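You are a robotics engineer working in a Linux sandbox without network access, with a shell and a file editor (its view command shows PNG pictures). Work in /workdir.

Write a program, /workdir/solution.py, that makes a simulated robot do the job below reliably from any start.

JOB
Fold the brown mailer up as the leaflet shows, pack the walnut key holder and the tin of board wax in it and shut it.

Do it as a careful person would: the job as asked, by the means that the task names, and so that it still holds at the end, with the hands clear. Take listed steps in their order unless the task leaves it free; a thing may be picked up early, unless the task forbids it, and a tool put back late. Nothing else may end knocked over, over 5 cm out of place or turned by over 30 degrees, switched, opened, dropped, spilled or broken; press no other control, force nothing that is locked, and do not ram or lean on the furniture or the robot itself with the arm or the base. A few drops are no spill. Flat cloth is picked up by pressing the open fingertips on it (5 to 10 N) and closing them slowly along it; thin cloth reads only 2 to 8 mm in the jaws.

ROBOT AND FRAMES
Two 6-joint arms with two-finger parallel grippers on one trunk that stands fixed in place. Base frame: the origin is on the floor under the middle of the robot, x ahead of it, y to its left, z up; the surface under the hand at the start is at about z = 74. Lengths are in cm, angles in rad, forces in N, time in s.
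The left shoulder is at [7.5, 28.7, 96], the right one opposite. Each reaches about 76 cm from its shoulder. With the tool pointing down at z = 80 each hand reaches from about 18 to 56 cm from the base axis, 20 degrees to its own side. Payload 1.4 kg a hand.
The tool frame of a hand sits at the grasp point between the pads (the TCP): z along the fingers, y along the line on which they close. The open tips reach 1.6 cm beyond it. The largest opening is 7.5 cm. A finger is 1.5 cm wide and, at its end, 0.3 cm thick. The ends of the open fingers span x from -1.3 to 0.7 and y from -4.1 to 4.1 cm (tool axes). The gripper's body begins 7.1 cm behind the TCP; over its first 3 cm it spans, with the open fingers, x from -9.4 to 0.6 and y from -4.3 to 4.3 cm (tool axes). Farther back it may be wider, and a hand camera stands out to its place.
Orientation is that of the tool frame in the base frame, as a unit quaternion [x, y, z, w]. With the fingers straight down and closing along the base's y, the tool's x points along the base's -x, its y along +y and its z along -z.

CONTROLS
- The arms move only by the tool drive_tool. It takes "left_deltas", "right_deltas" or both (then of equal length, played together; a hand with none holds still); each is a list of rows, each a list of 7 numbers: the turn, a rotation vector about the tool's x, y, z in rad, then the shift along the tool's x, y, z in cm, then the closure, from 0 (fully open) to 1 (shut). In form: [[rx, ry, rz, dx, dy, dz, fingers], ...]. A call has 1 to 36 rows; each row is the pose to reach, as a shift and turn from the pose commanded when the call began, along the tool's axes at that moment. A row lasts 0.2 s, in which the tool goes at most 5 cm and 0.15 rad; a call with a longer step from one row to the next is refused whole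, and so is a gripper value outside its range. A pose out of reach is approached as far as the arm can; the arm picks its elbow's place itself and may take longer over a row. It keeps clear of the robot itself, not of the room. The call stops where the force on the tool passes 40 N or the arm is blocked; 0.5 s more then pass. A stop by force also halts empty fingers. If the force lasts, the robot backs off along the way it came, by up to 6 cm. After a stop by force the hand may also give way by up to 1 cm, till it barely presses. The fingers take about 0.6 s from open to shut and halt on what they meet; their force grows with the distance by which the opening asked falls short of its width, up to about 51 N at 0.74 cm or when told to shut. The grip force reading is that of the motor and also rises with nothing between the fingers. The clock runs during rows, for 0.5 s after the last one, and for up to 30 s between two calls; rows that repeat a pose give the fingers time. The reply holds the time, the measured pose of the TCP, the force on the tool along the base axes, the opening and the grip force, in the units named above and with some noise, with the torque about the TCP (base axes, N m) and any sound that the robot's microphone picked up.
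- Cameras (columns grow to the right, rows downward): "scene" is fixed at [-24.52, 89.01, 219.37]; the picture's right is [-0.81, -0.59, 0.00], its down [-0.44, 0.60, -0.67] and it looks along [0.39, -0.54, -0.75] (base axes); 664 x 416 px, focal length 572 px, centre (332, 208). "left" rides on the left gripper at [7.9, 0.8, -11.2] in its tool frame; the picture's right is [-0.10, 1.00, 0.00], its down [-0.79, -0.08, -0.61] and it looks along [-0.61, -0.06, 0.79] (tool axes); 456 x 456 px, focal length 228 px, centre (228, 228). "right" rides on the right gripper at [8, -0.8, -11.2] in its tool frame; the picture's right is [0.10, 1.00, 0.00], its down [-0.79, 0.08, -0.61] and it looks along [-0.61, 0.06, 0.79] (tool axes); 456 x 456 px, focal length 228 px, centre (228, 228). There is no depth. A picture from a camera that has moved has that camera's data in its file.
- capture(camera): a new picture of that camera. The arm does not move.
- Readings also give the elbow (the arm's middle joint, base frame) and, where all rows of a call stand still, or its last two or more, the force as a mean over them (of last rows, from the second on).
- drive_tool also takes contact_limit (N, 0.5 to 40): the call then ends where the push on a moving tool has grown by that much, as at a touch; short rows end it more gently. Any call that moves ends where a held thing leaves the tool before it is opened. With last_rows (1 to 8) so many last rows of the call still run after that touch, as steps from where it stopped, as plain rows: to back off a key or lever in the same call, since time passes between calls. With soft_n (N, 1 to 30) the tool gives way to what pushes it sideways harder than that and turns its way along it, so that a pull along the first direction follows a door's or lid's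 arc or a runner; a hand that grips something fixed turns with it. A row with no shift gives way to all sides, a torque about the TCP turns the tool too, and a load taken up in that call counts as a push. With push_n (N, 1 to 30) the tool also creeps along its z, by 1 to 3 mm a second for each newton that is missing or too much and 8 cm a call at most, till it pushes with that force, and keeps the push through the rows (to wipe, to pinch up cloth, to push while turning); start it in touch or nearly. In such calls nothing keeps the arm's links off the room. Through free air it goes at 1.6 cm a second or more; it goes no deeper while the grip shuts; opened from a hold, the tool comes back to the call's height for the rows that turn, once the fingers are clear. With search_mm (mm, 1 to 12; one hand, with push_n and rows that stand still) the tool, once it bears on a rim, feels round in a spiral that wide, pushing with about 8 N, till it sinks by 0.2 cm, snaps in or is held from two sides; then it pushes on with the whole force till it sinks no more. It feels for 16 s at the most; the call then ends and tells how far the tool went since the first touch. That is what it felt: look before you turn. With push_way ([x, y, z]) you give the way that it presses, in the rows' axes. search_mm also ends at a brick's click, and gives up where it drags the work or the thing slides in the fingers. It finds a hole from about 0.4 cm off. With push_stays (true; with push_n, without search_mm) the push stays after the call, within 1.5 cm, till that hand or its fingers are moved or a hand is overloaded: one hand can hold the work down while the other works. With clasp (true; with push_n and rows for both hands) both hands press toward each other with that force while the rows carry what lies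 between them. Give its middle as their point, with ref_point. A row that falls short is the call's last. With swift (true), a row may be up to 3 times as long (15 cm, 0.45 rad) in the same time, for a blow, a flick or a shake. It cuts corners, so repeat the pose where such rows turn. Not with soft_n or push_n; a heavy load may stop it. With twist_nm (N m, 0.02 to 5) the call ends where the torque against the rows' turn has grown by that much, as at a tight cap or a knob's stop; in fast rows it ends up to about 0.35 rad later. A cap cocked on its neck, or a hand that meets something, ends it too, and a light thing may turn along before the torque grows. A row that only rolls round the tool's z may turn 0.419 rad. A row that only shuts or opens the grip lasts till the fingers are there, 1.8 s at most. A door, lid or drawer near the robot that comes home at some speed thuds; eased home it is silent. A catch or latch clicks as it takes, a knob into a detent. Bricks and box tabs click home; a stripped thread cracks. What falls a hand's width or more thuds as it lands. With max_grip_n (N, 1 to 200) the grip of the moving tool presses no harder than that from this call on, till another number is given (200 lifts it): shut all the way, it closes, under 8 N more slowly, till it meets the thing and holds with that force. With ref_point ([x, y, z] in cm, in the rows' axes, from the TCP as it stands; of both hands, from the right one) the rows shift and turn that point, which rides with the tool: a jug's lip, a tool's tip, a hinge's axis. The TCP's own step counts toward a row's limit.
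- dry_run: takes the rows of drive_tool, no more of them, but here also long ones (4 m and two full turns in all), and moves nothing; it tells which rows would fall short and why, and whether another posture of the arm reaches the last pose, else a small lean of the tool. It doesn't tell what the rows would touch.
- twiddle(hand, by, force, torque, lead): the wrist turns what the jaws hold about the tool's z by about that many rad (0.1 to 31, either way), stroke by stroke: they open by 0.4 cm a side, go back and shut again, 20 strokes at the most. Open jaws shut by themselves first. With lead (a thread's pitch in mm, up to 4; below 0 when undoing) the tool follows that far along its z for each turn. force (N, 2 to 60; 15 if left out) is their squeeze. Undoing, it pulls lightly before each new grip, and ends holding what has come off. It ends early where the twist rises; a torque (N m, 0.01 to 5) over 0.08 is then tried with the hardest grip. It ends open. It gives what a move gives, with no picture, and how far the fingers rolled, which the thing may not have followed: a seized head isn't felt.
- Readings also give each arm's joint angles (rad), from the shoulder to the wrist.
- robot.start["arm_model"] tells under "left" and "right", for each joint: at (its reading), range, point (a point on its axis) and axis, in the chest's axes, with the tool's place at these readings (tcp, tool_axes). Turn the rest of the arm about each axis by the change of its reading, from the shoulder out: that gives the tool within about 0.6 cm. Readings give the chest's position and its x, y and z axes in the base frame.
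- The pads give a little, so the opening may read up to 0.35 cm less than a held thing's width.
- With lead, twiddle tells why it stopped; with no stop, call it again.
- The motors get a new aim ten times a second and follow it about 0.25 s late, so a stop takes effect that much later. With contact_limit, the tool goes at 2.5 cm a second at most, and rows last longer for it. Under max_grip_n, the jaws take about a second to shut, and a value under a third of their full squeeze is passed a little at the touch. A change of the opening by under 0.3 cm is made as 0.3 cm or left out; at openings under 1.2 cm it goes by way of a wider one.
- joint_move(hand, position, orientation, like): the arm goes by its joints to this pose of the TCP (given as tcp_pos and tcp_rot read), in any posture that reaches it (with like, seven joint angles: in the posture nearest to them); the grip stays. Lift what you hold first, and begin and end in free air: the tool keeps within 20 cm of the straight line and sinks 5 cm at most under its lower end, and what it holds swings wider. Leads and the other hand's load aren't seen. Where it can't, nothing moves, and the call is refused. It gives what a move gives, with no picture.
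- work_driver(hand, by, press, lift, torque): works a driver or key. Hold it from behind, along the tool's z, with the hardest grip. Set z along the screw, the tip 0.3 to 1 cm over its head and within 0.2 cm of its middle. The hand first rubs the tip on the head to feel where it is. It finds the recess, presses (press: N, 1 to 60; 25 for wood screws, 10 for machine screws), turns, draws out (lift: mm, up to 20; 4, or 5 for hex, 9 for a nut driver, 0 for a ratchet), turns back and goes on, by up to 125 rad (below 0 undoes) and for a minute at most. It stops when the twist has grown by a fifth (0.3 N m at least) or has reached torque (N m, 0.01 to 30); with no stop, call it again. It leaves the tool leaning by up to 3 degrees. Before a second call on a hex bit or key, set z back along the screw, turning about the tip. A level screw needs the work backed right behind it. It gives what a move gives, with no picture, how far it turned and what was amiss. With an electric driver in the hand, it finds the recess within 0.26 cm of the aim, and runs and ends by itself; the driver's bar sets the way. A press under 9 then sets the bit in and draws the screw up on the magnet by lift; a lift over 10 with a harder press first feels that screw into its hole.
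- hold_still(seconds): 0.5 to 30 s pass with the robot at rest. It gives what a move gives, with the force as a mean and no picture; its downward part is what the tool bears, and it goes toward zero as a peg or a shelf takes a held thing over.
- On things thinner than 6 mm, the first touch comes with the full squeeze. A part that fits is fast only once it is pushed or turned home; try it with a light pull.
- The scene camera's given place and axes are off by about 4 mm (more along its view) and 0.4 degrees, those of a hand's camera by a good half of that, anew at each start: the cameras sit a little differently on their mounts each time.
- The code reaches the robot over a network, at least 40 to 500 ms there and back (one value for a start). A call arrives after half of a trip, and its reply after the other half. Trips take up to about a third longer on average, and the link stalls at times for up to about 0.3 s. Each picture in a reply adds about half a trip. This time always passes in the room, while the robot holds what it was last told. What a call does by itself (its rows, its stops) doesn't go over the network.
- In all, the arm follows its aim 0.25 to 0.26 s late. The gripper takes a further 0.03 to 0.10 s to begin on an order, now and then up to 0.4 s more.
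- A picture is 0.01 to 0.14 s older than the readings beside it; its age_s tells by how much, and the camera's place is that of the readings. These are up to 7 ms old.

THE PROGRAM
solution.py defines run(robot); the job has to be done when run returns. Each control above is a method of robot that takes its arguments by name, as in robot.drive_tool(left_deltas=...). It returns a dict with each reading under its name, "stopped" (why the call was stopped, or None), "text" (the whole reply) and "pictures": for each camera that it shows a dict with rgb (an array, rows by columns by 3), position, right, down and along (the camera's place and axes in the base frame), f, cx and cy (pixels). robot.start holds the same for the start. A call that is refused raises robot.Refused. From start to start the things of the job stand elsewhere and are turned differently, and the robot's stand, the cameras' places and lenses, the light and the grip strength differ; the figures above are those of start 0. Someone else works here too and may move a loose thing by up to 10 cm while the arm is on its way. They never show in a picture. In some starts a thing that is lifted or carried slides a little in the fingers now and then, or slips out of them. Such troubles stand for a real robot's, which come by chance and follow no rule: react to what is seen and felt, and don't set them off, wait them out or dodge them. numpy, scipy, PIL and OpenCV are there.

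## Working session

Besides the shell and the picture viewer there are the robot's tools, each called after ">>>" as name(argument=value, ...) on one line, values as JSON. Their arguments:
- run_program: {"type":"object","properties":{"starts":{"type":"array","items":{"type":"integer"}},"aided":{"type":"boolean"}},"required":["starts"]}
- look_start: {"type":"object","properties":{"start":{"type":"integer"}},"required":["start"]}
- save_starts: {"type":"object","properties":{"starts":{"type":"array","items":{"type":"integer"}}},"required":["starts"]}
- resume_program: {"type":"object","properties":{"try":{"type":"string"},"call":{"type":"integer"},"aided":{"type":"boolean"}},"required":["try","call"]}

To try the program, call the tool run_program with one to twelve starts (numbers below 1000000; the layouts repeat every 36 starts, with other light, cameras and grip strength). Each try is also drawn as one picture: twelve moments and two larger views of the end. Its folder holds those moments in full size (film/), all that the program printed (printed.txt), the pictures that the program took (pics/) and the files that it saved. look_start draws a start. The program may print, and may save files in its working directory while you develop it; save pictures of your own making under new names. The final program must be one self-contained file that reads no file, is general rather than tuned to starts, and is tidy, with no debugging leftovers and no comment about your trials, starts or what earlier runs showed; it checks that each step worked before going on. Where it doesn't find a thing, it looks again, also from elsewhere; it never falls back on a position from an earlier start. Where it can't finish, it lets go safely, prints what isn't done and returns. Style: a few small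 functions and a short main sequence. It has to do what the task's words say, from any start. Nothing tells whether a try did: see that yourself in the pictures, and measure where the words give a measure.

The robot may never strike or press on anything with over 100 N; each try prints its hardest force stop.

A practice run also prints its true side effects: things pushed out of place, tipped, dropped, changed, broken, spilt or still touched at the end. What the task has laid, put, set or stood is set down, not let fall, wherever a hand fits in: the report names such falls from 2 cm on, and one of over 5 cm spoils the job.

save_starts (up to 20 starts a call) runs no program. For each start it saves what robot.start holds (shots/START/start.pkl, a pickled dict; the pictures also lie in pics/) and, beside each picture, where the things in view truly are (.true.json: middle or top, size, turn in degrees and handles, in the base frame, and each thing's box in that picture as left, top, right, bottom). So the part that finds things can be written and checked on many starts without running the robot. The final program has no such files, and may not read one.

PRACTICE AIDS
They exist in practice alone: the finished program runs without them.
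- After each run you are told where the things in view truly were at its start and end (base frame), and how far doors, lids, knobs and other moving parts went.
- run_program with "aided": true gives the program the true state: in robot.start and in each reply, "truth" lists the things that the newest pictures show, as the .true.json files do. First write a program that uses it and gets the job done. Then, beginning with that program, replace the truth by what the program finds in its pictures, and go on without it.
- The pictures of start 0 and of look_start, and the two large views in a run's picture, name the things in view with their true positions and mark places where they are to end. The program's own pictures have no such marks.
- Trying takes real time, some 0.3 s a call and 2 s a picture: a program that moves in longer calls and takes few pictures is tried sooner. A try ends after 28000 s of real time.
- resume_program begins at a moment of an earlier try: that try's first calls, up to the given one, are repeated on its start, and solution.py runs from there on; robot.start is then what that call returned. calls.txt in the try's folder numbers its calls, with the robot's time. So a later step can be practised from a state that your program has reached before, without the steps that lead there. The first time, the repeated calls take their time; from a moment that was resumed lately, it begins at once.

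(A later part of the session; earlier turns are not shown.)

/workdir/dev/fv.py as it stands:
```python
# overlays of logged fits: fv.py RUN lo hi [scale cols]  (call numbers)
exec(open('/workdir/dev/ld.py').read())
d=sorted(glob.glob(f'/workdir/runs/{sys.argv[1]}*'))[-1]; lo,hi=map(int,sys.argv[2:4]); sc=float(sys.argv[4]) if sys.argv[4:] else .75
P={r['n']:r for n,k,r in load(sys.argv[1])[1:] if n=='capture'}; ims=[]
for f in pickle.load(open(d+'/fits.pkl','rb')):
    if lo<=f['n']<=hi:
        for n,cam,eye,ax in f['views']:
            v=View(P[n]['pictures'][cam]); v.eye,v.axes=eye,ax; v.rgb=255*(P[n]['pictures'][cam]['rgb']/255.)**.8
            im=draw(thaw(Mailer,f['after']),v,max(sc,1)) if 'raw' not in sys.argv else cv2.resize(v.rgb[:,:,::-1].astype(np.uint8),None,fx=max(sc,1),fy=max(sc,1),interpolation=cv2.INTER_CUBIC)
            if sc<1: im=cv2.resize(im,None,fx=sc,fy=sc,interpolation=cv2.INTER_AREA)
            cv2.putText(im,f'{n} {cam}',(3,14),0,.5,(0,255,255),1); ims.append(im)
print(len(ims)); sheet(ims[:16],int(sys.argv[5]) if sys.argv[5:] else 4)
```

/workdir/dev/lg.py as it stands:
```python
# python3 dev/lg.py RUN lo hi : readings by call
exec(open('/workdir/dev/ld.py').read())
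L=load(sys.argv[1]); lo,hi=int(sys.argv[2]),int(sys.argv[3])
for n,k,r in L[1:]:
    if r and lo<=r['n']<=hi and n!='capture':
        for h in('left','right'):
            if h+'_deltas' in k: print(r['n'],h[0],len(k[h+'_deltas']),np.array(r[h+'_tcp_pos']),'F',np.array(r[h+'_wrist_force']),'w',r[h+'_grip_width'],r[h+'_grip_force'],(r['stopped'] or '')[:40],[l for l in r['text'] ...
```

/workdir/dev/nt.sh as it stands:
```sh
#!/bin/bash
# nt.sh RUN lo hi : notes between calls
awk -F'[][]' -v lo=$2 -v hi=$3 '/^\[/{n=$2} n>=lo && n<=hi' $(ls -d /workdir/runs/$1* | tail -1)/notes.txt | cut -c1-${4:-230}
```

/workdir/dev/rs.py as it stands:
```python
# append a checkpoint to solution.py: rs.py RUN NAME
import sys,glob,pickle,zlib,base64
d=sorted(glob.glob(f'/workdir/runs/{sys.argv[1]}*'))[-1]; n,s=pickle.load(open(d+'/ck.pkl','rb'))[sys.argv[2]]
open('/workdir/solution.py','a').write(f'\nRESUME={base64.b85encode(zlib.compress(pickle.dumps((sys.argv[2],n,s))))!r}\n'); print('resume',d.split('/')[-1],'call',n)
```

>>> run_program(starts=[33,13,26,27,10,2], aided=true)

```text
start 33: the program ran to its end; ended at 1041 s after 532 calls; force stops 0; side effects: none; picture: runs/094_start33/film.png
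truly, at the start (base frame, cm): brown mailer middle [36.1, 10.6, 74.1], turned -107.0 degrees; walnut key holder middle [45.8, 49.0, 74.9], turned 167.0 degrees; brown mailer inside top [36.5, 10.5, 74.3], turned -107.0 degrees; tin of board wax middle [23.8, -29.0, 74.9], turned 170.0 degrees; brown mailer right wall top middle [31.2, -5.2, 74.1], turned to 0.0 degrees (shut 90.0, open 0.0); brown mailer right inner wall middle [30.2, -8.4, 74.1], turned to 0.0 degrees (shut 90.0, open 0.0); brown mailer right outer wall middle [32.3, -1.8, 74.1], turned to -0.0 degrees (shut 90.0, open 0.0); brown mailer right back ear middle [41.1, -3.6, 74.1], turned to 0.0 degrees (shut 90.0, open 0.0); brown mailer right front ear middle [24.0, 1.6, 74.1], turned to -0.0 degrees (shut 90.0, open 0.0); brown mailer right lid wing middle [50.1, -5.2, 74.1], turned to 0.0 degrees (shut 90.0, open 0.0); brown mailer back wall middle [44.7, 7.9, 74.1], turned to -0.0 degrees (shut 90.0, open 0.0); brown mailer front wall middle [27.4, 13.2, 74.1], turned to 0.0 degrees (shut 90.0, open 0.0); brown mailer lid middle [53.2, 5.3, 74.1], turned to -0.0 degrees (shut 90.0, open 0.0); brown mailer tuck flap middle [61.4, 2.8, 74.1], turned to -0.0 degrees (shut 90.0, open 0.0); brown mailer left back ear middle [48.1, 19.6, 74.1], turned to 0.0 degrees (shut 90.0, open 0.0); brown mailer left outer wall middle [39.9, 23.0, 74.1], turned to -0.0 degrees (shut 90.0, open 0.0)
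truly, at the end (base frame, cm): brown mailer middle [35.5, 26.9, 74.1], turned -102.0 degrees; walnut key holder middle [37.7, 26.9, 75.2], turned 78.0 degrees; brown mailer inside top [35.9, 26.9, 74.3], turned -102.0 degrees; tin of board wax middle [32.5, 27.6, 75.2], turned 109.0 degrees; brown mailer right lid wing middle [35.1, 18.4, 84.8], turned to 95.3 degrees (shut 90.0, open 0.0); brown mailer left lid wing middle [38.7, 35.0, 84.8], turned to 94.6 degrees (shut 90.0, open 0.0); brown mailer tuck flap middle [33.9, 27.3, 90.7], turned to 69.3 degrees (shut 90.0, open 0.0); brown mailer right wall top middle [33.5, 17.6, 80.4], turned to 92.3 degrees (shut 90.0, open 0.0); brown mailer left wall top middle [37.5, 36.2, 80.4], turned to 91.7 degrees (shut 90.0, open 0.0); brown mailer right outer wall middle [33.4, 17.3, 77.3], turned to 89.6 degrees (shut 90.0, open 0.0); brown mailer right inner wall middle [33.6, 18.0, 77.3], turned to 87.1 degrees (shut 90.0, open 0.0); brown mailer lid middle [39.0, 26.2, 85.7], turned to 24.9 degrees (shut 90.0, open 0.0); brown mailer left outer wall middle [37.6, 36.6, 77.3], turned to 89.6 degrees (shut 90.0, open 0.0); brown mailer left inner wall middle [37.4, 35.9, 77.3], turned to 87.6 degrees (shut 90.0, open 0.0); brown mailer front wall middle [29.7, 28.2, 77.3], turned to 89.5 degrees (shut 90.0, open 0.0); brown mailer back wall middle [41.3, 25.7, 77.3], turned to 89.8 degrees (shut 90.0, open 0.0)
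truly, parts that move: brown mailer right wall top turns from 90 (shut) to 0 (open) degrees: 0 at the start, 0 to 98.2 on the way, 92.3 at the end; brown mailer right inner wall turns from 90 (shut) to 0 (open) degrees: 0 at the start, 0 to 111.3 on the way, 87.1 at the end; brown mailer right outer wall turns from 90 (shut) to 0 (open) degrees: -0 at the start, -0.1 to 90.4 on the way, 89.6 at the end; brown mailer right back ear turns from 90 (shut) to 0 (open) degrees: 0 at the start, -27.2 to 148.6 on the way, 89.5 at the end; brown mailer right front ear turns from 90 (shut) to 0 (open) degrees: -0 at the start, -74.6 to 150.1 on the way, 89.5 at the end; brown mailer right lid wing turns from 90 (shut) to 0 (open) degrees: 0 at the start, 0 to 172 on the way, 95.3 at the end; brown mailer back wall turns from 90 (shut) to 0 (open) degrees: -0 at the start, -0.3 to 148.1 on the way, 89.8 at the end; brown mailer front wall turns from 90 (shut) to 0 (open) degrees: 0 at the start, 0 to 160.2 on the way, 89.5 at the end
[447] TROUBLE stopped in row 10 (left hand): the arm was blocked; the commanded pose is now the measured one ['shut_lid:1574', 'move:654']
[492] TROUBLE stopped in row 9 (left hand): the arm was blocked; the commanded pose is now the measured one ['shut_lid:1574', 'move:654']
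[507] TROUBLE the right hand missed the front ['shut_lid:1560', 'bring:1207', 'hold_front:1194', 'take:900', 'shut:878']
[521] TROUBLE the right hand missed the front ['shut_lid:1560', 'bring:1207', 'hold_front:1194', 'take:900', 'shut:878']
[529] TROUBLE shut lid fails ['work:1685']

start 13: the program ran to its end; ended at 739 s after 377 calls; force stops 0; side effects: none; picture: runs/094_start13/film.png
truly, at the start (base frame, cm): brown mailer middle [30.8, -7.2, 74.1], turned -114.0 degrees; walnut key holder middle [30.7, 25.4, 74.9], turned 128.0 degrees; brown mailer inside top [31.2, -7.4, 74.3], turned -114.0 degrees; tin of board wax middle [27.4, -44.7, 74.9], turned 119.0 degrees; brown mailer left front ear middle [27.6, 7.5, 74.1], turned to -0.0 degrees (shut 90.0, open 0.0); brown mailer front wall middle [22.6, -3.6, 74.1], turned to 0.0 degrees (shut 90.0, open 0.0); brown mailer left outer wall middle [36.1, 4.7, 74.1], turned to -0.0 degrees (shut 90.0, open 0.0); brown mailer left wall top middle [37.5, 7.9, 74.1], turned to 0.0 degrees (shut 90.0, open 0.0); brown mailer left inner wall middle [38.9, 11.0, 74.1], turned to 0.0 degrees (shut 90.0, open 0.0); brown mailer left back ear middle [43.9, 0.3, 74.1], turned to 0.0 degrees (shut 90.0, open 0.0); brown mailer right back ear middle [34.1, -21.9, 74.1], turned to 0.0 degrees (shut 90.0, open 0.0); brown mailer back wall middle [39.1, -10.9, 74.1], turned to -0.0 degrees (shut 90.0, open 0.0); brown mailer right outer wall middle [25.6, -19.1, 74.1], turned to -0.0 degrees (shut 90.0, open 0.0); brown mailer right wall top middle [24.2, -22.3, 74.1], turned to 0.0 degrees (shut 90.0, open 0.0); brown mailer right inner wall middle [22.8, -25.4, 74.1], turned to 0.0 degrees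 (shut 90.0, open 0.0); brown mailer right front ear middle [17.8, -14.7, 74.1], turned to -0.0 degrees (shut 90.0, open 0.0)
truly, at the end (base frame, cm): brown mailer middle [39.8, 3.0, 74.1], turned -109.0 degrees; walnut key holder middle [42.4, 2.1, 75.2], turned 71.0 degrees; brown mailer inside top [40.2, 2.8, 74.3], turned -109.0 degrees; tin of board wax middle [37.7, 3.6, 75.2], turned 41.0 degrees; brown mailer right lid wing middle [42.9, -9.8, 86.2], turned to 0.3 degrees (shut 90.0, open 0.0); brown mailer right wall top middle [36.7, -6.1, 80.4], turned to 93.7 degrees (shut 90.0, open 0.0); brown mailer tuck flap middle [47.9, 0.2, 94.5], turned to 0.1 degrees (shut 90.0, open 0.0); brown mailer left lid wing middle [48.6, 11.1, 86.4], turned to 34.7 degrees (shut 90.0, open 0.0); brown mailer left wall top middle [42.9, 12.0, 80.4], turned to 92.4 degrees (shut 90.0, open 0.0); brown mailer right outer wall middle [36.6, -6.4, 77.3], turned to 89.6 degrees (shut 90.0, open 0.0); brown mailer right inner wall middle [36.8, -5.7, 77.3], turned to 85.6 degrees (shut 90.0, open 0.0); brown mailer left front ear middle [39.7, 13.0, 77.2], turned to 89.5 degrees (shut 90.0, open 0.0); brown mailer lid middle [46.4, 0.7, 86.1], turned to -9.8 degrees (shut 90.0, open 0.0); brown mailer left outer wall middle [43.0, 12.3, 77.3], turned to 89.6 degrees (shut 90.0, open 0.0); brown mailer left inner wall middle [42.7, 11.6, 77.3], turned to 87.0 degrees (shut 90.0, open 0.0); brown mailer left back ear middle [46.0, 10.9, 77.2], turned to 89.5 degrees (shut 90.0, open 0.0)
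truly, parts that move: brown mailer left front ear turns from 90 (shut) to 0 (open) degrees: -0 at the start, -75.9 to 155.9 on the way, 89.5 at the end; brown mailer front wall turns from 90 (shut) to 0 (open) degrees: 0 at the start, 0 to 160.6 on the way, 89.2 at the end; brown mailer left outer wall turns from 90 (shut) to 0 (open) degrees: -0 at the start, -0 to 90.4 on the way, 89.6 at the end; brown mailer left wall top turns from 90 (shut) to 0 (open) degrees: 0 at the start, 0 to 97.9 on the way, 92.4 at the end; brown mailer left inner wall turns from 90 (shut) to 0 (open) degrees: 0 at the start, 0 to 110.1 on the way, 87 at the end; brown mailer left back ear turns from 90 (shut) to 0 (open) degrees: 0 at the start, -25 to 146.4 on the way, 89.5 at the end; brown mailer right back ear turns from 90 (shut) to 0 (open) degrees: 0 at the start, -27.8 to 151.9 on the way, 89.5 at the end; brown mailer back wall turns from 90 (shut) to 0 (open) degrees: -0 at the start, -0.3 to 148.3 on the way, 89.3 at the end
[37] TROUBLE the mailer has moved ['fold_front:1105', 'slide_blank:1018', '_loglook:1751', 'look:820']
[362] TROUBLE the left hand does not reach [50.9  7.3 97.6] ['fold_wing:1473', 'take:899', 'fork:892', 'swing:859']
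[365] TROUBLE the left hand does not reach [51.   7.5 97.3] ['fold_wing:1473', 'take:899', 'fork:892', 'swing:859']
[368] TROUBLE the left hand does not reach [50.8  7.6 97.3] ['fold_wing:1473', 'take:899', 'fork:892', 'swing:859']
[371] TROUBLE the left hand does not reach [50.9  7.6 97.3] ['fold_wing:1473', 'take:899', 'fork:892', 'swing:859']
[374] TROUBLE fold wing fails ['work:1685']

start 26: the program ran to its end; ended at 874 s after 484 calls; force stops 0; side effects: none; picture: runs/094_start26/film.png
truly, at the start (base frame, cm): brown mailer middle [46.7, 15.5, 74.1], turned -121.0 degrees; walnut key holder middle [58.9, 50.6, 74.9], turned -27.0 degrees; brown mailer inside top [47.1, 15.3, 74.3], turned -121.0 degrees; tin of board wax middle [54.7, -20.1, 74.9], turned 97.0 degrees; brown mailer left front ear middle [45.3, 30.5, 74.1], turned to -0.0 degrees (shut 90.0, open 0.0); brown mailer right inner wall middle [36.5, -1.6, 74.1], turned to 0.0 degrees (shut 90.0, open 0.0)
truly, at the end (base frame, cm): brown mailer middle [38.9, 1.6, 74.1], turned -70.0 degrees; walnut key holder middle [42.4, 2.3, 75.2], turned -70.0 degrees; brown mailer inside top [39.3, 1.7, 74.3], turned -70.0 degrees; tin of board wax middle [37.7, 1.0, 75.2], turned 159.0 degrees; brown mailer left lid wing middle [40.7, 14.0, 86.3], turned to 1.2 degrees (shut 90.0, open 0.0); brown mailer tuck flap middle [44.8, 3.7, 94.7], turned to 0.3 degrees (shut 90.0, open 0.0); brown mailer left wall top middle [35.6, 10.5, 80.4], turned to 92.6 degrees (shut 90.0, open 0.0); brown mailer right lid wing middle [45.3, -5.1, 86.3], turned to 96.1 degrees (shut 90.0, open 0.0); brown mailer right wall top middle [42.2, -7.4, 80.4], turned to 93.6 degrees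 (shut 90.0, open 0.0); brown mailer left outer wall middle [35.5, 10.8, 77.3], turned to 89.6 degrees (shut 90.0, open 0.0); brown mailer lid middle [44.6, 3.6, 86.2], turned to -1.2 degrees (shut 90.0, open 0.0); brown mailer left inner wall middle [35.7, 10.1, 77.3], turned to 86.8 degrees (shut 90.0, open 0.0); brown mailer right outer wall middle [42.3, -7.7, 77.3], turned to 89.6 degrees (shut 90.0, open 0.0); brown mailer right inner wall middle [42.1, -7.0, 77.3], turned to 85.8 degrees (shut 90.0, open 0.0); brown mailer front wall middle [33.3, -0.5, 77.3], turned to 89.6 degrees (shut 90.0, open 0.0); brown mailer right back ear middle [45.3, -6.2, 77.2], turned to 89.5 degrees (shut 90.0, open 0.0)
truly, parts that move: brown mailer left front ear turns from 90 (shut) to 0 (open) degrees: -0 at the start, -78.5 to 155.8 on the way, 89.5 at the end; brown mailer right inner wall turns from 90 (shut) to 0 (open) degrees: 0 at the start, -0.1 to 107.3 on the way, 85.8 at the end; brown mailer front wall turns from 90 (shut) to 0 (open) degrees: 0 at the start, 0 to 161.2 on the way, 89.6 at the end; brown mailer left outer wall turns from 90 (shut) to 0 (open) degrees: -0 at the start, -0 to 90.3 on the way, 89.6 at the end; brown mailer right outer wall turns from 90 (shut) to 0 (open) degrees: -0 at the start, -0 to 89.9 on the way, 89.6 at the end; brown mailer left wall top turns from 90 (shut) to 0 (open) degrees: 0 at the start, 0 to 97.5 on the way, 92.6 at the end; brown mailer right wall top turns from 90 (shut) to 0 (open) degrees: 0 at the start, 0 to 98.2 on the way, 93.6 at the end; brown mailer left inner wall turns from 90 (shut) to 0 (open) degrees: 0 at the start, 0 to 110.5 on the way, 86.8 at the end
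[125] TROUBLE left hand out of reach, approached as far as the arm can: row 6 (row 6: joint 6 at its end (1 is at the shoulder); short by 0.8 cm and 0.017 rad) ['fold_bac
[422] TROUBLE left hand out of reach, approached as far as the arm can: row 7 (row 7: joint 6 at its end (1 is at the shoulder); short by 0.5 cm and 0.017 rad) ['fold_win
[439] TROUBLE left hand out of reach, approached as far as the arm can: row 8 (row 8: joint 6 at its end (1 is at the shoulder); short by 0.6 cm and 0.017 rad) ['fold_win
[457] TROUBLE left hand out of reach, approached as far as the arm can: row 8 (row 8: joint 6 at its end (1 is at the shoulder); short by 0.6 cm and 0.017 rad) ['fold_win
[475] TROUBLE left hand out of reach, approached as far as the arm can: row 8 (row 8: joint 6 at its end (1 is at the shoulder); short by 0.6 cm and 0.035 rad) ['fold_win
[481] TROUBLE fold wing fails ['work:1685']

start 27: the program ran to its end; ended at 969 s after 488 calls; force stops 0; side effects: none; picture: runs/094_start27/film.png
truly, at the start (base frame, cm): brown mailer middle [36.9, 6.8, 74.1], turned 0.0 degrees; walnut key holder middle [39.9, 43.6, 74.9], turned 96.0 degrees; brown mailer inside top [36.9, 7.2, 74.3], turned 0.0 degrees; tin of board wax middle [39.4, -25.7, 74.9], turned 128.0 degrees; brown mailer front wall middle [36.9, -2.3, 74.1], turned to 0.0 degrees (shut 90.0, open 0.0); brown mailer left front ear middle [24.8, -2.2, 74.1], turned to -0.0 degrees (shut 90.0, open 0.0); brown mailer lid middle [36.9, 24.7, 74.1], turned to -0.0 degrees (shut 90.0, open 0.0); brown mailer back wall middle [36.9, 15.8, 74.1], turned to -0.0 degrees (shut 90.0, open 0.0); brown mailer left lid wing middle [25.9, 24.8, 74.1], turned to 0.0 degrees (shut 90.0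, open 0.0); brown mailer left back ear middle [24.8, 15.7, 74.1], turned to 0.0 degrees (shut 90.0, open 0.0); brown mailer left outer wall middle [23.9, 6.8, 74.1], turned to -0.0 degrees (shut 90.0, open 0.0); brown mailer right front ear middle [49.0, -2.2, 74.1], turned to -0.0 degrees (shut 90.0, open 0.0); brown mailer tuck flap middle [36.9, 33.2, 74.1], turned to -0.0 degrees (shut 90.0, open 0.0); brown mailer left wall top middle [20.4, 6.8, 74.1], turned to -0.0 degrees (shut 90.0, open 0.0); brown mailer right lid wing middle [48.0, 24.8, 74.1], turned to 0.0 degrees (shut 90.0, open 0.0); brown mailer right back ear middle [49.0, 15.7, 74.1], turned to 0.0 degrees (shut 90.0, open 0.0)
truly, at the end (base frame, cm): brown mailer right wall top middle [36.0, 0.2, 80.4], turned to 92.7 degrees (shut 90.0, open 0.0); brown mailer left wall top middle [39.4, 19.0, 80.4], turned to 92.2 degrees (shut 90.0, open 0.0); brown mailer right outer wall middle [36.0, -0.1, 77.3], turned to 89.6 degrees (shut 90.0, open 0.0); brown mailer right lid wing middle [36.3, 1.3, 77.9], turned to 96.3 degrees (shut 90.0, open 0.0); brown mailer right inner wall middle [36.1, 0.6, 77.3], turned to 86.7 degrees (shut 90.0, open 0.0); brown mailer left outer wall middle [39.4, 19.3, 77.3], turned to 89.6 degrees (shut 90.0, open 0.0); brown mailer left lid wing middle [39.2, 17.7, 77.9], turned to 101.7 degrees (shut 90.0, open 0.0); brown mailer left inner wall middle [39.3, 18.6, 77.3], turned to 87.2 degrees (shut 90.0, open 0.0); brown mailer lid middle [37.7, 9.6, 80.2], turned to 91.3 degrees (shut 90.0, open 0.0); brown mailer front wall middle [31.8, 10.6, 77.3], turned to 89.3 degrees (shut 90.0, open 0.0); brown mailer back wall middle [43.4, 8.6, 77.3], turned to 91.0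 degrees (shut 90.0, open 0.0)
truly, parts that move: brown mailer front wall turns from 90 (shut) to 0 (open) degrees: 0 at the start, 0 to 160.3 on the way, 89.3 at the end; brown mailer left front ear turns from 90 (shut) to 0 (open) degrees: -0 at the start, -75.2 to 155 on the way, 89.5 at the end; brown mailer lid turns from 90 (shut) to 0 (open) degrees: -0 at the start, -11.7 to 91.3 on the way, 91.3 at the end; brown mailer back wall turns from 90 (shut) to 0 (open) degrees: -0 at the start, -0.3 to 148.3 on the way, 91 at the end; brown mailer left lid wing turns from 90 (shut) to 0 (open) degrees: 0 at the start, -6.8 to 172 on the way, 101.7 at the end; brown mailer left back ear turns from 90 (shut) to 0 (open) degrees: 0 at the start, -25.5 to 143.8 on the way, 89.5 at the end; brown mailer left outer wall turns from 90 (shut) to 0 (open) degrees: -0 at the start, -0 to 90.4 on the way, 89.6 at the end; brown mailer right front ear turns from 90 (shut) to 0 (open) degrees: -0 at the start, -75.2 to 153.5 on the way, 89.5 at the end
[373] TROUBLE the left hand does not reach [50.9  7.6 97.3] ['fold_wing:1473', 'take:899', 'fork:892', 'swing:859']
DONE

start 10: the program ran to its end; ended at 880 s after 382 calls; force stops 0; side effects: none; picture: runs/094_start10/film.png
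truly, at the start (base frame, cm): brown mailer middle [47.2, -4.5, 74.1], turned 47.0 degrees; walnut key holder middle [47.4, 33.0, 74.9], turned -123.0 degrees; brown mailer inside top [47.0, -4.3, 74.3], turned 47.0 degrees; tin of board wax middle [46.5, -28.8, 74.9], turned -32.0 degrees; brown mailer tuck flap middle [28.0, 13.7, 74.1], turned to -0.0 degrees (shut 90.0, open 0.0); brown mailer lid middle [34.2, 7.8, 74.1], turned to -0.0 degrees (shut 90.0, open 0.0); brown mailer right lid wing middle [41.7, 15.9, 74.1], turned to 0.0 degrees (shut 90.0, open 0.0); brown mailer left lid wing middle [26.6, -0.2, 74.1], turned to -0.0 degrees (shut 90.0, open 0.0); brown mailer back wall middle [40.7, 1.7, 74.1], turned to -0.0 degrees (shut 90.0, open 0.0); brown mailer right back ear middle [49.1, 10.4, 74.1], turned to 0.0 degrees (shut 90.0, open 0.0); brown mailer left back ear middle [32.4, -7.2, 74.1], turned to 0.0 degrees (shut 90.0, open 0.0); brown mailer right outer wall middle [56.2, 4.9, 74.1], turned to -0.0 degrees (shut 90.0, open 0.0); brown mailer left outer wall middle [38.3, -14.0, 74.1], turned to -0.0 degrees (shut 90.0, open 0.0); brown mailer right wall top middle [58.6, 7.5, 74.1], turned to 0.0 degrees (shut 90.0, open 0.0); brown mailer left wall top middle [35.9, -16.5, 74.1], turned to 0.0 degrees (shut 90.0, open 0.0); brown mailer right inner wall middle [60.9, 9.9, 74.1], turned to 0.0 degrees (shut 90.0, open 0.0)
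truly, at the end (base frame, cm): brown mailer middle [37.1, 9.7, 74.1], turned -80.0 degrees; walnut key holder middle [38.7, 48.5, 74.9], turned 180.0 degrees; brown mailer inside top [37.5, 9.7, 74.3], turned -80.0 degrees; tin of board wax middle [46.5, -28.8, 74.9], turned -32.0 degrees; brown mailer left lid wing middle [43.9, 22.1, 85.9], turned to 6.0 degrees (shut 90.0, open 0.0); brown mailer left inner wall middle [35.0, 21.7, 81.9], turned to 76.0 degrees (shut 90.0, open 0.0); brown mailer left wall top middle [34.6, 23.5, 79.3], turned to 5.0 degrees (shut 90.0, open 0.0); brown mailer right lid wing middle [48.1, 0.4, 85.8], turned to 0.1 degrees (shut 90.0, open 0.0); brown mailer tuck flap middle [48.3, 11.7, 94.0], turned to 0.1 degrees (shut 90.0, open 0.0); brown mailer left back ear middle [39.5, 20.3, 77.7], turned to 78.1 degrees (shut 90.0, open 0.0); brown mailer left outer wall middle [35.0, 21.3, 76.6], turned to 50.4 degrees (shut 90.0, open 0.0); brown mailer right front ear middle [35.4, -1.0, 77.3], turned to 74.0 degrees (shut 90.0, open 0.0); brown mailer lid middle [46.1, 11.3, 85.8], turned to -0.7 degrees (shut 90.0, open 0.0); brown mailer left front ear middle [31.9, 18.7, 77.4], turned to 83.3 degrees (shut 90.0, open 0.0); brown mailer right back ear middle [43.0, 0.6, 77.7], turned to 80.3 degrees (shut 90.0, open 0.0); brown mailer right inner wall middle [40.7, -9.9, 74.3], turned to 1.1 degrees (shut 90.0, open 0.0)
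truly, parts that move: brown mailer tuck flap turns from 90 (shut) to 0 (open) degrees: -0 at the start, -0 to 0.1 on the way, 0.1 at the end; brown mailer lid turns from 90 (shut) to 0 (open) degrees: -0 at the start, -3.2 to 3.3 on the way, -0.7 at the end; brown mailer right lid wing turns from 90 (shut) to 0 (open) degrees: 0 at the start, 0 to 0.1 on the way, 0.1 at the end; brown mailer left lid wing turns from 90 (shut) to 0 (open) degrees: -0 at the start, -11.2 to 12.2 on the way, 6 at the end; brown mailer back wall turns from 90 (shut) to 0 (open) degrees: -0 at the start, -0.3 to 147.4 on the way, 82.1 at the end; brown mailer right back ear turns from 90 (shut) to 0 (open) degrees: 0 at the start, -26.1 to 151.5 on the way, 80.3 at the end; brown mailer left back ear turns from 90 (shut) to 0 (open) degrees: 0 at the start, -24.9 to 147.1 on the way, 78.1 at the end; brown mailer right outer wall turns from 90 (shut) to 0 (open) degrees: -0 at the start, -0 to 9 on the way, 2.8 at the end
[261] TROUBLE the side wall has sprung back ['fold_side:1352', 'squeeze_side:1314']
[294] TROUBLE the mailer is not to be seen where it should be ['fold_side:1352', 'squeeze_side:1310', '_loglook:1751', 'look:818', 'best_match:804']
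[339] TROUBLE the side wall has sprung back ['fold_side:1352', 'squeeze_side:1314']
[372] TROUBLE the mailer is not to be seen where it should be ['fold_side:1352', 'squeeze_side:1310', '_loglook:1751', 'look:818', 'best_match:804']
[379] TROUBLE fold side fails ['work:1685']

start 2: the program ran to its end; ended at 826 s after 351 calls; force stops 0; side effects: none; picture: runs/094_start2/film.png
truly, at the start (base frame, cm): brown mailer middle [41.0, 0.6, 74.1], turned -40.0 degrees; walnut key holder middle [28.5, 39.8, 74.9], turned -21.0 degrees; brown mailer inside top [41.2, 0.9, 74.3], turned -40.0 degrees; tin of board wax middle [39.4, -27.8, 74.9], turned -61.0 degrees; brown mailer front wall middle [35.2, -6.3, 74.1], turned to 0.0 degrees (shut 90.0, open 0.0); brown mailer left wall top middle [28.3, 11.2, 74.1], turned to 0.0 degrees (shut 90.0, open 0.0); brown mailer left outer wall middle [31.0, 9.0, 74.1], turned to -0.0 degrees (shut 90.0, open 0.0); brown mailer left inner wall middle [25.7, 13.4, 74.1], turned to 0.0 degrees (shut 90.0, open 0.0); brown mailer left back ear middle [37.4, 15.3, 74.1], turned to 0.0 degrees (shut 90.0, open 0.0); brown mailer left front ear middle [26.0, 1.6, 74.1], turned to -0.0 degrees (shut 90.0, open 0.0); brown mailer right front ear middle [44.6, -14.0, 74.1], turned to -0.0 degrees (shut 90.0, open 0.0); brown mailer left lid wing middle [44.1, 21.5, 74.1], turned to 0.0 degrees (shut 90.0, open 0.0); brown mailer back wall middle [46.8, 7.6, 74.1], turned to -0.0 degrees (shut 90.0, open 0.0); brown mailer right outer wall middle [51.0, -7.7, 74.1], turned to -0.0 degrees (shut 90.0, open 0.0); brown mailer right wall top middle [53.6, -9.9, 74.1], turned to 0.0 degrees (shut 90.0, open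 0.0); brown mailer lid middle [52.5, 14.4, 74.1], turned to -0.0 degrees (shut 90.0, open 0.0)
truly, at the end (base frame, cm): brown mailer middle [42.9, 7.4, 74.1], turned -94.0 degrees; walnut key holder middle [28.5, 39.8, 74.9], turned -21.0 degrees; brown mailer inside top [43.3, 7.4, 74.3], turned -94.0 degrees; tin of board wax middle [39.4, -27.8, 74.9], turned -61.0 degrees; brown mailer right lid wing middle [50.0, -4.2, 86.1], turned to -1.4 degrees (shut 90.0, open 0.0); brown mailer left lid wing middle [49.1, 15.9, 86.5], turned to 84.6 degrees (shut 90.0, open 0.0); brown mailer left inner wall middle [43.6, 17.9, 80.8], turned to 90.6 degrees (shut 90.0, open 0.0); brown mailer left wall top middle [43.8, 20.8, 79.7], turned to 19.3 degrees (shut 90.0, open 0.0); brown mailer right inner wall middle [41.5, -12.3, 75.8], turned to 0.9 degrees (shut 90.0, open 0.0); brown mailer left front ear middle [40.3, 17.2, 77.2], turned to 86.8 degrees (shut 90.0, open 0.0); brown mailer right front ear middle [38.9, -2.2, 77.2], turned to 81.1 degrees (shut 90.0, open 0.0); brown mailer left outer wall middle [43.7, 19.0, 76.8], turned to 55.8 degrees (shut 90.0, open 0.0); brown mailer right wall top middle [41.8, -9.0, 75.2], turned to 0.7 degrees (shut 90.0, open 0.0); brown mailer tuck flap middle [52.3, 6.7, 94.4], turned to 0.2 degrees (shut 90.0, open 0.0); brown mailer right back ear middle [46.0, -2.8, 77.5], turned to 79.5 degrees (shut 90.0, open 0.0); brown mailer right outer wall middle [42.0, -5.5, 74.7], turned to 9.1 degrees (shut 90.0, open 0.0)
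truly, parts that move: brown mailer front wall turns from 90 (shut) to 0 (open) degrees: 0 at the start, 0 to 160 on the way, 89.4 at the end; brown mailer left wall top turns from 90 (shut) to 0 (open) degrees: 0 at the start, -19.7 to 98.1 on the way, 19.3 at the end; brown mailer left outer wall turns from 90 (shut) to 0 (open) degrees: -0 at the start, -0 to 91.5 on the way, 55.8 at the end; brown mailer left inner wall turns from 90 (shut) to 0 (open) degrees: 0 at the start, 0 to 135.4 on the way, 90.6 at the end; brown mailer left back ear turns from 90 (shut) to 0 (open) degrees: 0 at the start, -24.5 to 146.5 on the way, 90 at the end; brown mailer left front ear turns from 90 (shut) to 0 (open) degrees: -0 at the start, -73.9 to 157.9 on the way, 86.8 at the end; brown mailer right front ear turns from 90 (shut) to 0 (open) degrees: -0 at the start, -73.9 to 155.9 on the way, 81.1 at the end; brown mailer left lid wing turns from 90 (shut) to 0 (open) degrees: 0 at the start, -7.6 to 141.1 on the way, 84.6 at the end
[229] TROUBLE the side wall has sprung back ['fold_side:1352', 'squeeze_side:1314']
[260] TROUBLE the mailer is not to be seen where it should be ['fold_side:1352', 'squeeze_side:1310', '_loglook:1751', 'look:818', 'best_match:804']
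[311] TROUBLE the side wall has sprung back ['fold_side:1352', 'squeeze_side:1314']
[342] TROUBLE the side wall has sprung back ['fold_side:1352', 'squeeze_side:1314']
[348] TROUBLE fold side fails ['work:1685']
```

```bash
cd /workdir; dev/nt.sh 094_start10 215 300 200; echo; dev/nt.sh 094_start2 185 232 200; python3 dev/lg.py 094_start10 246 260 | cut -c1-150;  python3 dev/lg.py 094_start2 214 228 | cut -c1-150; cat dev/ckat.py | cut -c1-200
```

```text
[222] rest: [42.3  8.   0.2] -90 t0 true [42.1  8.6  0.2] -90 t0 q[265  14] back=66/66 Rfe=75/75 Rbe=79/81 Lfe=74/77 Lbe=76/78
[228] == turn_ears_in_r: [42.6  8.   0.2] -90 t0 true [42.6  8.5  0.2] -90 t0 q[476   7] back=66/66 Rfe=75/75 Rbe=73/81 Lfe=74/77 Lbe=76/78
[244] tilted: [42.8  8.1  1.7] -91 t9 true [42.7  8.7  1.7] -91 t9 q[143   8] Rfe=74/74 Lfe=74/76 Lbe=76/78
[248] raised: [42.7  8.4  0.4] -91 t1 true [42.7  8.8  0.4] -91 t1 q[119   7] Rfe=74/74 Lfe=74/76 Lbe=76/78 | tip [-20.3  -1.2   3.4] F [ 1.  0. -0.] w 0.0
[261] squeezed: [42.4  8.2  0.2] -91 t0 true [42.2  8.7  0.1] -90 t0 q[151  49] front=87/83 Rfe=74/74 Lfe=74/81 Lbe=76/78 Lo=42/51 Lt=90/41 Li=90/64 | tip [-8.6 -5.1  9. ] F [ 0. -1.  4.] w 4.05
[261] TROUBLE the side wall has sprung back ['fold_side:1352', 'squeeze_side:1314']
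[269] == fold_side_l: [42.3  8.2  0.2] -91 t0 true [42.2  8.8  0.1] -90 t0 q[441  34] front=87/83 Rfe=74/74 Rbe=88/81 Lfe=74/81 Lbe=76/80 Lo=48/50 Lt=59/41 Li=48/64
[294] TROUBLE the mailer is not to be seen where it should be ['fold_side:1352', 'squeeze_side:1310', '_loglook:1751', 'look:818', 'best_match:804']

[188] rest: [40.1  8.   0.2] -90 t0 true [40.8  7.8  0.1] -90 t0 q[280  38] back=69/66 Rfe=-37/-38 Lfe=75/81 Lbe=75/75
[194] == turn_ears_in_l: [40.   7.7  0.2] -90 t0 true [40.8  7.8  0.1] -90 t0 q[523  18] back=67/66 Rfe=-37/-38 Lfe=80/81 Lbe=75/75
[211] rest: [40.1  7.9  0.2] -105 t0 true [40.9  7.8  0.2] -105 t0 q[204  18] back=67/65 Rfe=-37/-38 Rbe=72/78 Lfe=81/81 Lbe=74/75
[221] rest: [40.6  8.   0.2] -90 t0 true [41.4  8.   0.2] -91 t0 q[255  15] back=67/66 Rfe=77/81 Rbe=72/78 Lfe=81/81 Lbe=74/75
[227] == turn_ears_in_r: [40.8  8.1  0.2] -90 t0 true [41.6  7.9  0.1] -91 t0 q[451  17] back=66/66 Rfe=78/81 Rbe=73/78 Lfe=81/81 Lbe=74/75
246 r 5 [44.18 -0.62 78.24] F [-2.2 -2.6 10.4] w 0.21 57.7  []
249 r 6 [45.08 -1.04 78.94] F [-1.9 -0.8  5.3] w 0.21 58.3  []
250 l 14 [41.38 21.92 79.87] F [ 2.2  2.8 -0.8] w 7.28 0.2  []
251 r 4 [44.46 -0.92 78.63] F [-0.1  0.7  7.6] w 0.21 58.1  []
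252 l 34 [41.55 17.37 77.28] F [ 0.8  0.5 -1.3] w 3.44 1.7 stopped in row 34 (left hand): the held  []
253 l 2 [41.15 17.87 76.94] F [-0.1  1.5  4.5] w 3.48 3.7  []
253 r 2 [44.36 -1.13 78.56] F [ 0.7 -1.3  6.2] w 0.23 58.3  []
254 l 10 [41.22 17.1  77.28] F [-0.1 -0.3  0.2] w 3.02 1.3 stopped in row 4 (left hand): the held t []
255 l 6 [41.12 18.26 77.18] F [ 2.8 -3.  -0.8] w 0.86 57.2  []
255 r 6 [44.26 -0.9  78.59] F [0.3 0.2 5.7] w 0.23 58.2  []
256 l 14 [40.42 18.38 76.43] F [ 3.7 -2.9  6.8] w 0.99 6.3  []
257 l 6 [40.77 18.46 76.61] F [ 1.7 -3.1 -2.9] w 0.87 57.9  []
258 l 25 [40.3  18.44 76.54] F [-1.8  0.   2.7] w 1.44 4.8  []
259 l 12 [36.85 17.36 84.65] F [ 0.4  0.5 -2.3] w 4.05 0.1  []
214 l 3 [35.11 14.1  79.78] F [2.6 0.8 6.8] w 0.25 53.7  []
217 r 13 [29.93 -5.   79.37] F [-1.6 -0.9  0.9] w 0.0 38.9  []
218 r 32 [37.45  1.12 77.69] F [-0.4 -1.   1.4] w 0.0 38.4  []
219 r 15 [36.76 -9.01 83.57] F [ 2.8  1.2 -1.3] w 0.0 39.2  []
222 l 3 [35.41 14.08 79.9 ] F [-2.7  0.3  0.5] w 0.25 54.2  []
223 l 11 [35.33 18.58 85.55] F [-0.9 -0.3 -1.7] w 3.25 0.1  []
224 r 11 [ 34.69 -13.64  88.34] F [ 1.6  1.2 -0.6] w 0.0 38.4  []
225 l 8 [35.28 26.95 99.68] F [ 0.8 -0.2 -0.3] w 7.5 0.1  []
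225 r 8 [ 35.49 -11.07  98.75] F [-1.7 -0.8 -1.4] w 7.48 0.1  []
228 r 14 [43.63 -3.93 84.11] F [0.6 0.2 0.4] w 3.47 0.0  []
# ckat.py RUN : replay with the run's own program, add checkpoints at every cell.see / cell.note (name tag@call)
import sys,glob,pickle,time,os
D=sorted(glob.glob(f'/workdir/runs/{sys.argv[1]}*'))[-1]
G={}; exec(compile(open(D+'/solution.py').read(),'solution.py','exec'),G)
L=[x for x in pickle.load(open(D+'/log.pkl','rb')) if x[0]!='note']; N=int(sys.argv[2]) if len(sys.argv)>2 else 1e9
class End(Exception): pass
class R:
    Refused=type('R',(Exception,),{}); start=L[0][2]; i=0
    def __getattr__(s,n):
        def f(**k):
            s.i+=1
            if s.i>=len(L) or L[s.i][2]['n']>N or L[s.i][0]!=n or L[s.i][1].get('camera')!=k.get('camera'): raise End(s.i)
            return L[s.i][2]
        return f
G['Log'].save=lambda s:0
for m in('see','note'):
    def hook(c,tag,*a,old=getattr(G['Cell'],m)): G['ck'](c,f'{tag}@{c.robot.n}'); old(c,tag,*a)
    setattr(G['Cell'],m,hook)
try: G['run'](R())
except End as e: print('end of log at',e)
old=pickle.load(open(D+'/ck.pkl','rb')); new={k:v for k,v in G['CK'].items() if '@' in k and k[0]!='='}; old.update(new); pickle.dump(old,open(D+'/ck.pkl','wb')); print(' '.join(new))
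```

```bash
cd /workdir && dev/nt.sh 094_start2 240 270 200;  python3 dev/lg.py 094_start2 246 258 | cut -c1-150 | head -0; cat dev/tabs.py | cut -c1-250; python3 dev/tabs.py 090 094 2>&1 | cut -c1-200 | head -30; grep -n "TROUBLE" runs/094_start2/notes.txt | cut -c1-60; cat runs/094_start2/printed.txt | cut -c1-80
```

```text
[243] tilted: [40.8  8.2  1.8] -90 t9 true [41.6  7.9  1.7] -91 t9 q[121  10] Rfe=77/81 Lfe=81/81 Lbe=74/75
[248] raised: [40.7  8.1  0.5] -90 t2 true [41.6  8.   0.4] -91 t2 q[382  21] Rfe=76/81 Lfe=81/81 Lbe=72/75 Lo=14/4 Lt=6/20 Li=7/14 | tip [-20.3  -1.2   3. ] F [ 1. -0.  0.] w 0.0
   SOUND 257 heard: click, click
[259] squeezed: [40.9  7.9  0.1] -92 t0 true [41.5  7.7  0.2] -92 t1 q[140  28] Rfe=76/81 Lfe=81/81 Lbe=73/90 Lt=90/80 Li=90/99 Lw=-3/44 | tip [-8.2 -5.1  9.9] F [-0. -1.  4.] w 4.03
[268] == fold_side_l: [43.3  8.7  0.1] -105 t1 true [44.   8.8  0.1] -105 t0 q[387  78] lid=-3/-12 Rfe=77/81 Rbe=89/76 Rw=-11/0 Lw=23/44
exec(open('/workdir/dev/ld.py').read())
S=lambda a:np.sin(np.radians(a))
for d in sorted(sum([glob.glob('runs/'+a+'*') for a in sys.argv[1:]],[])):
    try: L=pickle.load(open(d+'/log.pkl','rb'))[1:]
    except Exception: continue
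    for s in(-1,1):
        last=None; out=[]
        for n,k,r in L:
            if n=='drive_tool' and 'click' in str(r.get('heard')): out.append(f"CLICK{r['n']}")
            if n=='capture':
                T={t['name']:t for t in r.get('truth',[])}
                try: o,t,i=[T[tname((x,s))]['now'] for x in('outer','top','inner')]
                except KeyError: continue
                if t+i>170 and (last is None or abs(t-last)>1.5):
                    last=t; out.append('%d: o%.1f t%.1f i%.1f u%.2f f%.0f'%(r['n'],o,t,i,9.82+6.3*S(90-o)-.67*S(t+o-90)+6.4*S(o+t+i-270),T.get('brown mailer front wall',{}).get('now',0)))
        if last: print(d[5:],s,' | '.join(out[:7]))
090_start1 -1 CLICK252 | 255: o89.6 t81.4 i97.9 u9.08 f0 | 266: o89.6 t94.9 i85.4 u9.18 f0 | CLICK291 | 303: o89.6 t93.1 i86.2 u9.07 f0
090_start1 1 CLICK252 | CLICK291 | 294: o89.6 t81.8 i97.5 u9.08 f89 | 303: o89.6 t93.7 i85.7 u9.08 f0
090_start21 -1 CLICK288 | 291: o89.6 t81.4 i97.8 u9.07 f0 | 302: o89.6 t93.6 i85.7 u9.07 f0 | CLICK327
090_start21 1 CLICK288 | CLICK327 | 330: o89.6 t81.3 i98.0 u9.08 f89 | 339: o89.6 t93.3 i86.0 u9.07 f0
090_start6 -1 257: o89.6 t79.4 i99.8 u9.07 f86 | CLICK260 | 266: o89.6 t93.7 i85.6 u9.07 f0 | CLICK305 | 449: o89.6 t92.1 i87.2 u9.07 f89
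090_start6 1 CLICK260 | CLICK305 | 308: o89.6 t81.9 i97.4 u9.08 f89 | 323: o89.6 t93.2 i86.1 u9.07 f0
094_start13 -1 CLICK241 | 243: o89.6 t80.0 i99.2 u9.07 f88 | 252: o89.6 t93.3 i86.1 u9.08 f0 | CLICK293
094_start13 1 CLICK241 | CLICK293 | 296: o89.6 t82.1 i97.2 u9.08 f89 | 307: o89.6 t94.9 i85.5 u9.20 f89
094_start26 -1 CLICK254 | 257: o89.6 t81.8 i97.5 u9.08 f88 | 268: o89.6 t93.8 i85.6 u9.08 f0 | CLICK294
094_start26 1 CLICK254 | CLICK294 | 297: o89.6 t81.3 i97.9 u9.07 f89 | 306: o89.6 t94.9 i85.5 u9.20 f89
094_start27 -1 CLICK257 | 258: o89.6 t80.0 i99.2 u9.07 f88 | 267: o89.6 t93.7 i85.6 u9.07 f0 | CLICK305
094_start27 1 CLICK257 | CLICK305 | 308: o89.6 t82.1 i97.2 u9.08 f89 | 317: o89.6 t93.0 i86.4 u9.08 f0
094_start33 -1 CLICK219 | 222: o89.6 t82.2 i97.1 u9.08 f0 | 233: o89.6 t93.4 i86.0 u9.08 f0 | CLICK259 | 497: o89.6 t91.8 i87.5 u9.07 f90
094_start33 1 CLICK219 | CLICK259 | 262: o89.6 t81.7 i97.6 u9.08 f89 | 271: o89.6 t93.6 i85.8 u9.08 f0
29:[229] TROUBLE the side wall has sprung back ['fold_side:1
31:[260] TROUBLE the mailer is not to be seen where it shoul
34:[311] TROUBLE the side wall has sprung back ['fold_side:1
37:[342] TROUBLE the side wall has sprung back ['fold_side:1
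39:[348] TROUBLE fold side fails ['work:1685']
[229] TROUBLE the side wall has sprung back ['fold_side:1352', 'squeeze_side:131
[260] TROUBLE the mailer is not to be seen where it should be ['fold_side:1352',
[311] TROUBLE the side wall has sprung back ['fold_side:1352', 'squeeze_side:131
[342] TROUBLE the side wall has sprung back ['fold_side:1352', 'squeeze_side:131
[348] TROUBLE fold side fails ['work:1685']
```

```bash
cd /workdir && grep -l "runs/{.*}\*'))\[-1\]" dev/*.py | xargs sed -i "s/sorted(glob.glob(f'\/workdir\/runs\/{\([^}]*\)}\*'))\[-1\]/sorted(glob.glob(f'\/workdir\/runs\/{\1}*'))[0]/" ; sed -i 's/| tail -1)/| head -1)/' dev/nt.sh; grep -n "glob.glob" dev/ld.py dev/rs.py dev/ckat.py dev/fv.py | cut -c1-140; dev/nt.sh 094_start2 190 232 200; python3 dev/lg.py 094_start2 214 228 | cut -c1-150;  python3 dev/lg.py 094_start13 232 243 | cut -c1-150
```

```text
dev/ld.py:2:for f in sorted(glob.glob('/workdir/src/[a-y]_*.py')): exec(compile(open(f).read(),f,'exec'))
dev/ld.py:16:def load(run): return pickle.load(open(sorted(glob.glob(f'/workdir/runs/{run}*'))[0]+'/log.pkl','rb'))
dev/rs.py:3:d=sorted(glob.glob(f'/workdir/runs/{sys.argv[1]}*'))[0]; n,s=pickle.load(open(d+'/ck.pkl','rb'))[sys.argv[2]]
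dev/ckat.py:3:D=sorted(glob.glob(f'/workdir/runs/{sys.argv[1]}*'))[0]
dev/fv.py:3:d=sorted(glob.glob(f'/workdir/runs/{sys.argv[1]}*'))[0]; lo,hi=map(int,sys.argv[2:4]); sc=float(sys.argv[4]) if sys.argv[4:] els
[195] == turn_ears_in_r: [40.   8.   0.2] -90 t1 true [40.3  8.3  0.1] -90 t0 q[463  21] back=68/68 Rfe=83/83 Rbe=75/79 Lfe=84/84 Lbe=73/77
[212] tilted: [40.4  8.   1.5] -91 t8 true [40.5  8.5  1.5] -91 t8 q[423  62] Rfe=84/83 Lfe=84/83 Lbe=73/77
[217] raised: [40.3  8.1  0.3] -91 t0 true [40.5  8.6  0.3] -91 t1 q[411  52] Rfe=85/83 Lfe=84/83 Lbe=75/78 Lt=7/14 | tip [-20.4  -1.5   3.8] F [2. 1. 0.] w 0.0
[229] squeezed: [41.4  7.4  0.1] -95 t0 true [41.4  7.8  0.1] -95 t0 q[357 117] Rfe=85/82 Lfe=84/84 Lbe=75/78 Lo=48/51 Lt=92/54 Li=89/62 | tip [-8.6 -6.1 10.4] F [ 0. -2.  6.] w 3.95
[229] TROUBLE the side wall has sprung back ['fold_side:1352', 'squeeze_side:1314']
214 r 5 [42.02 -1.41 77.56] F [-2.9 -2.6 10.7] w 0.21 54.7  []
218 r 6 [42.91 -1.82 78.41] F [-1.6 -2.   5.5] w 0.21 55.4  []
219 l 14 [38.86 21.82 80.75] F [ 1.6  2.  -0.5] w 7.28 0.1  []
220 r 4 [42.32 -1.74 77.96] F [0.5 0.9 6.5] w 0.23 55.1  []
221 l 34 [39.88 16.46 78.48] F [-2.5  2.8  7.1] w 3.33 7.7  []
222 l 10 [40.91 16.63 78.9 ] F [ 2.1 -0.1  0.8] w 1.69 45.5  []
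223 l 14 [39.93 16.74 78.11] F [-0.6 -0.8 11.4] w 1.86 7.0  []
224 l 6 [40.27 16.87 78.41] F [-2.2  0.6 -1.4] w 1.23 35.6  []
225 l 25 [39.47 16.89 78.19] F [-5.9  6.3  8.6] w 1.18 38.3  []
226 l 12 [35.41 16.17 86.27] F [ 0.2  0.4 -1.9] w 3.95 0.1  []
234 r 6 [42.79 -2.02 78.35] F [-1.4 -1.5  4.7] w 0.22 57.8  []
235 l 14 [39.24 21.62 80.13] F [ 1.   2.  -1.8] w 7.28 0.2  []
236 r 4 [42.21 -1.94 77.87] F [0.7 1.4 7. ] w 0.22 57.7  []
237 l 34 [38.6  16.98 77.14] F [-2.5  2.6  4.4] w 3.53 6.6  []
238 l 10 [40.36 17.83 77.77] F [ 2.2 -3.  -2.3] w 0.87 58.3  []
239 l 14 [39.8  17.95 77.4 ] F [ 1.4 -1.3 11.4] w 1.02 6.5  []
240 l 6 [40.2  17.9  77.59] F [ 0.1 -2.3 -3.9] w 0.9 57.8  []
241 l 25 [39.28 18.11 77.55] F [-3.7  2.4  6. ] w 1.46 4.9  ['heard: click, click']
242 l 12 [35.52 16.8  85.64] F [ 0.3  1.2 -1.6] w 3.97 0.1  []
```

```bash
cd /workdir && (python3 dev/ckat.py 094_start10 262 | tail -1 | tr ' ' '\n' | tail -8 | tr '\n' ' ') & (cd /workdir; python3 dev/ckat.py 094_start2 230 | tail -1 | tr ' ' '\n' | tail -8 | tr '\n' ' '); wait; cd /workdir; cat exp/k12.py | cut -c1-200
```

```text
tilted@244 raised@248 stood@250 rolled@253 shut@255 pressed@256 tilted@258 squeezed@261 tilted@212 raised@217 stood@219 rolled@221 shut@222 pressed@223 tilted@225 squeezed@229 def work(c):
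    cell=c; hand=c.left; side=-1; c.clicked=False
    c.mailer = rolled(c.mailer.laid(), side, 80, 44)
    carry(cell, [cell.mailer.bent('back', 87)], 5, (0, 5.9))
    flat=c.mailer.laid()
    roll=lambda a,**k: dict(round_wall(rolled(flat, side, 90, a), side, depth=np.interp(a, (55, 90, 150), (3.7, 3.9, 4.8)), height=np.interp(a, (55, 90, 150), (2.2, 2, 1.6))),
                    push=-np.interp(a, (40, 90), (0, 4)) * UP, rows=2)
    p=round_wall(flat.bent(('outer',side),90).bent(('top',side),85).bent(('inner',side),40),side,depth=2.3,height=2.2)
    c.move({hand:[roll(a) for a in sweep(45,95)]+[dict(p,push=-4*UP,rows=5),dict(push=-14*UP,rows=5)]+[roll(a) for a in sweep(120,150)]},1.5); peek(c,'150',hand)
    low = [dict(round_wall(flat, side, 89), at=flat.at((10.05 - max(gap, 1) / 2) * side, -1, 2), gap=gap, rows=4) for gap in (3, 0)]
    c.move({hand:low},1.5); peek(c,'shut',hand)
    c.move({hand:[dict(rows=4)]},max_grip_n=3); peek(c,'grip 3',hand)
    c.move({hand:[dict(push=-19*UP,rows=5),dict(push=-19*UP,rows=3)]}); peek(c,'press',hand)
    let_go(c,hand,4,9); peek(c,'free',hand)
```

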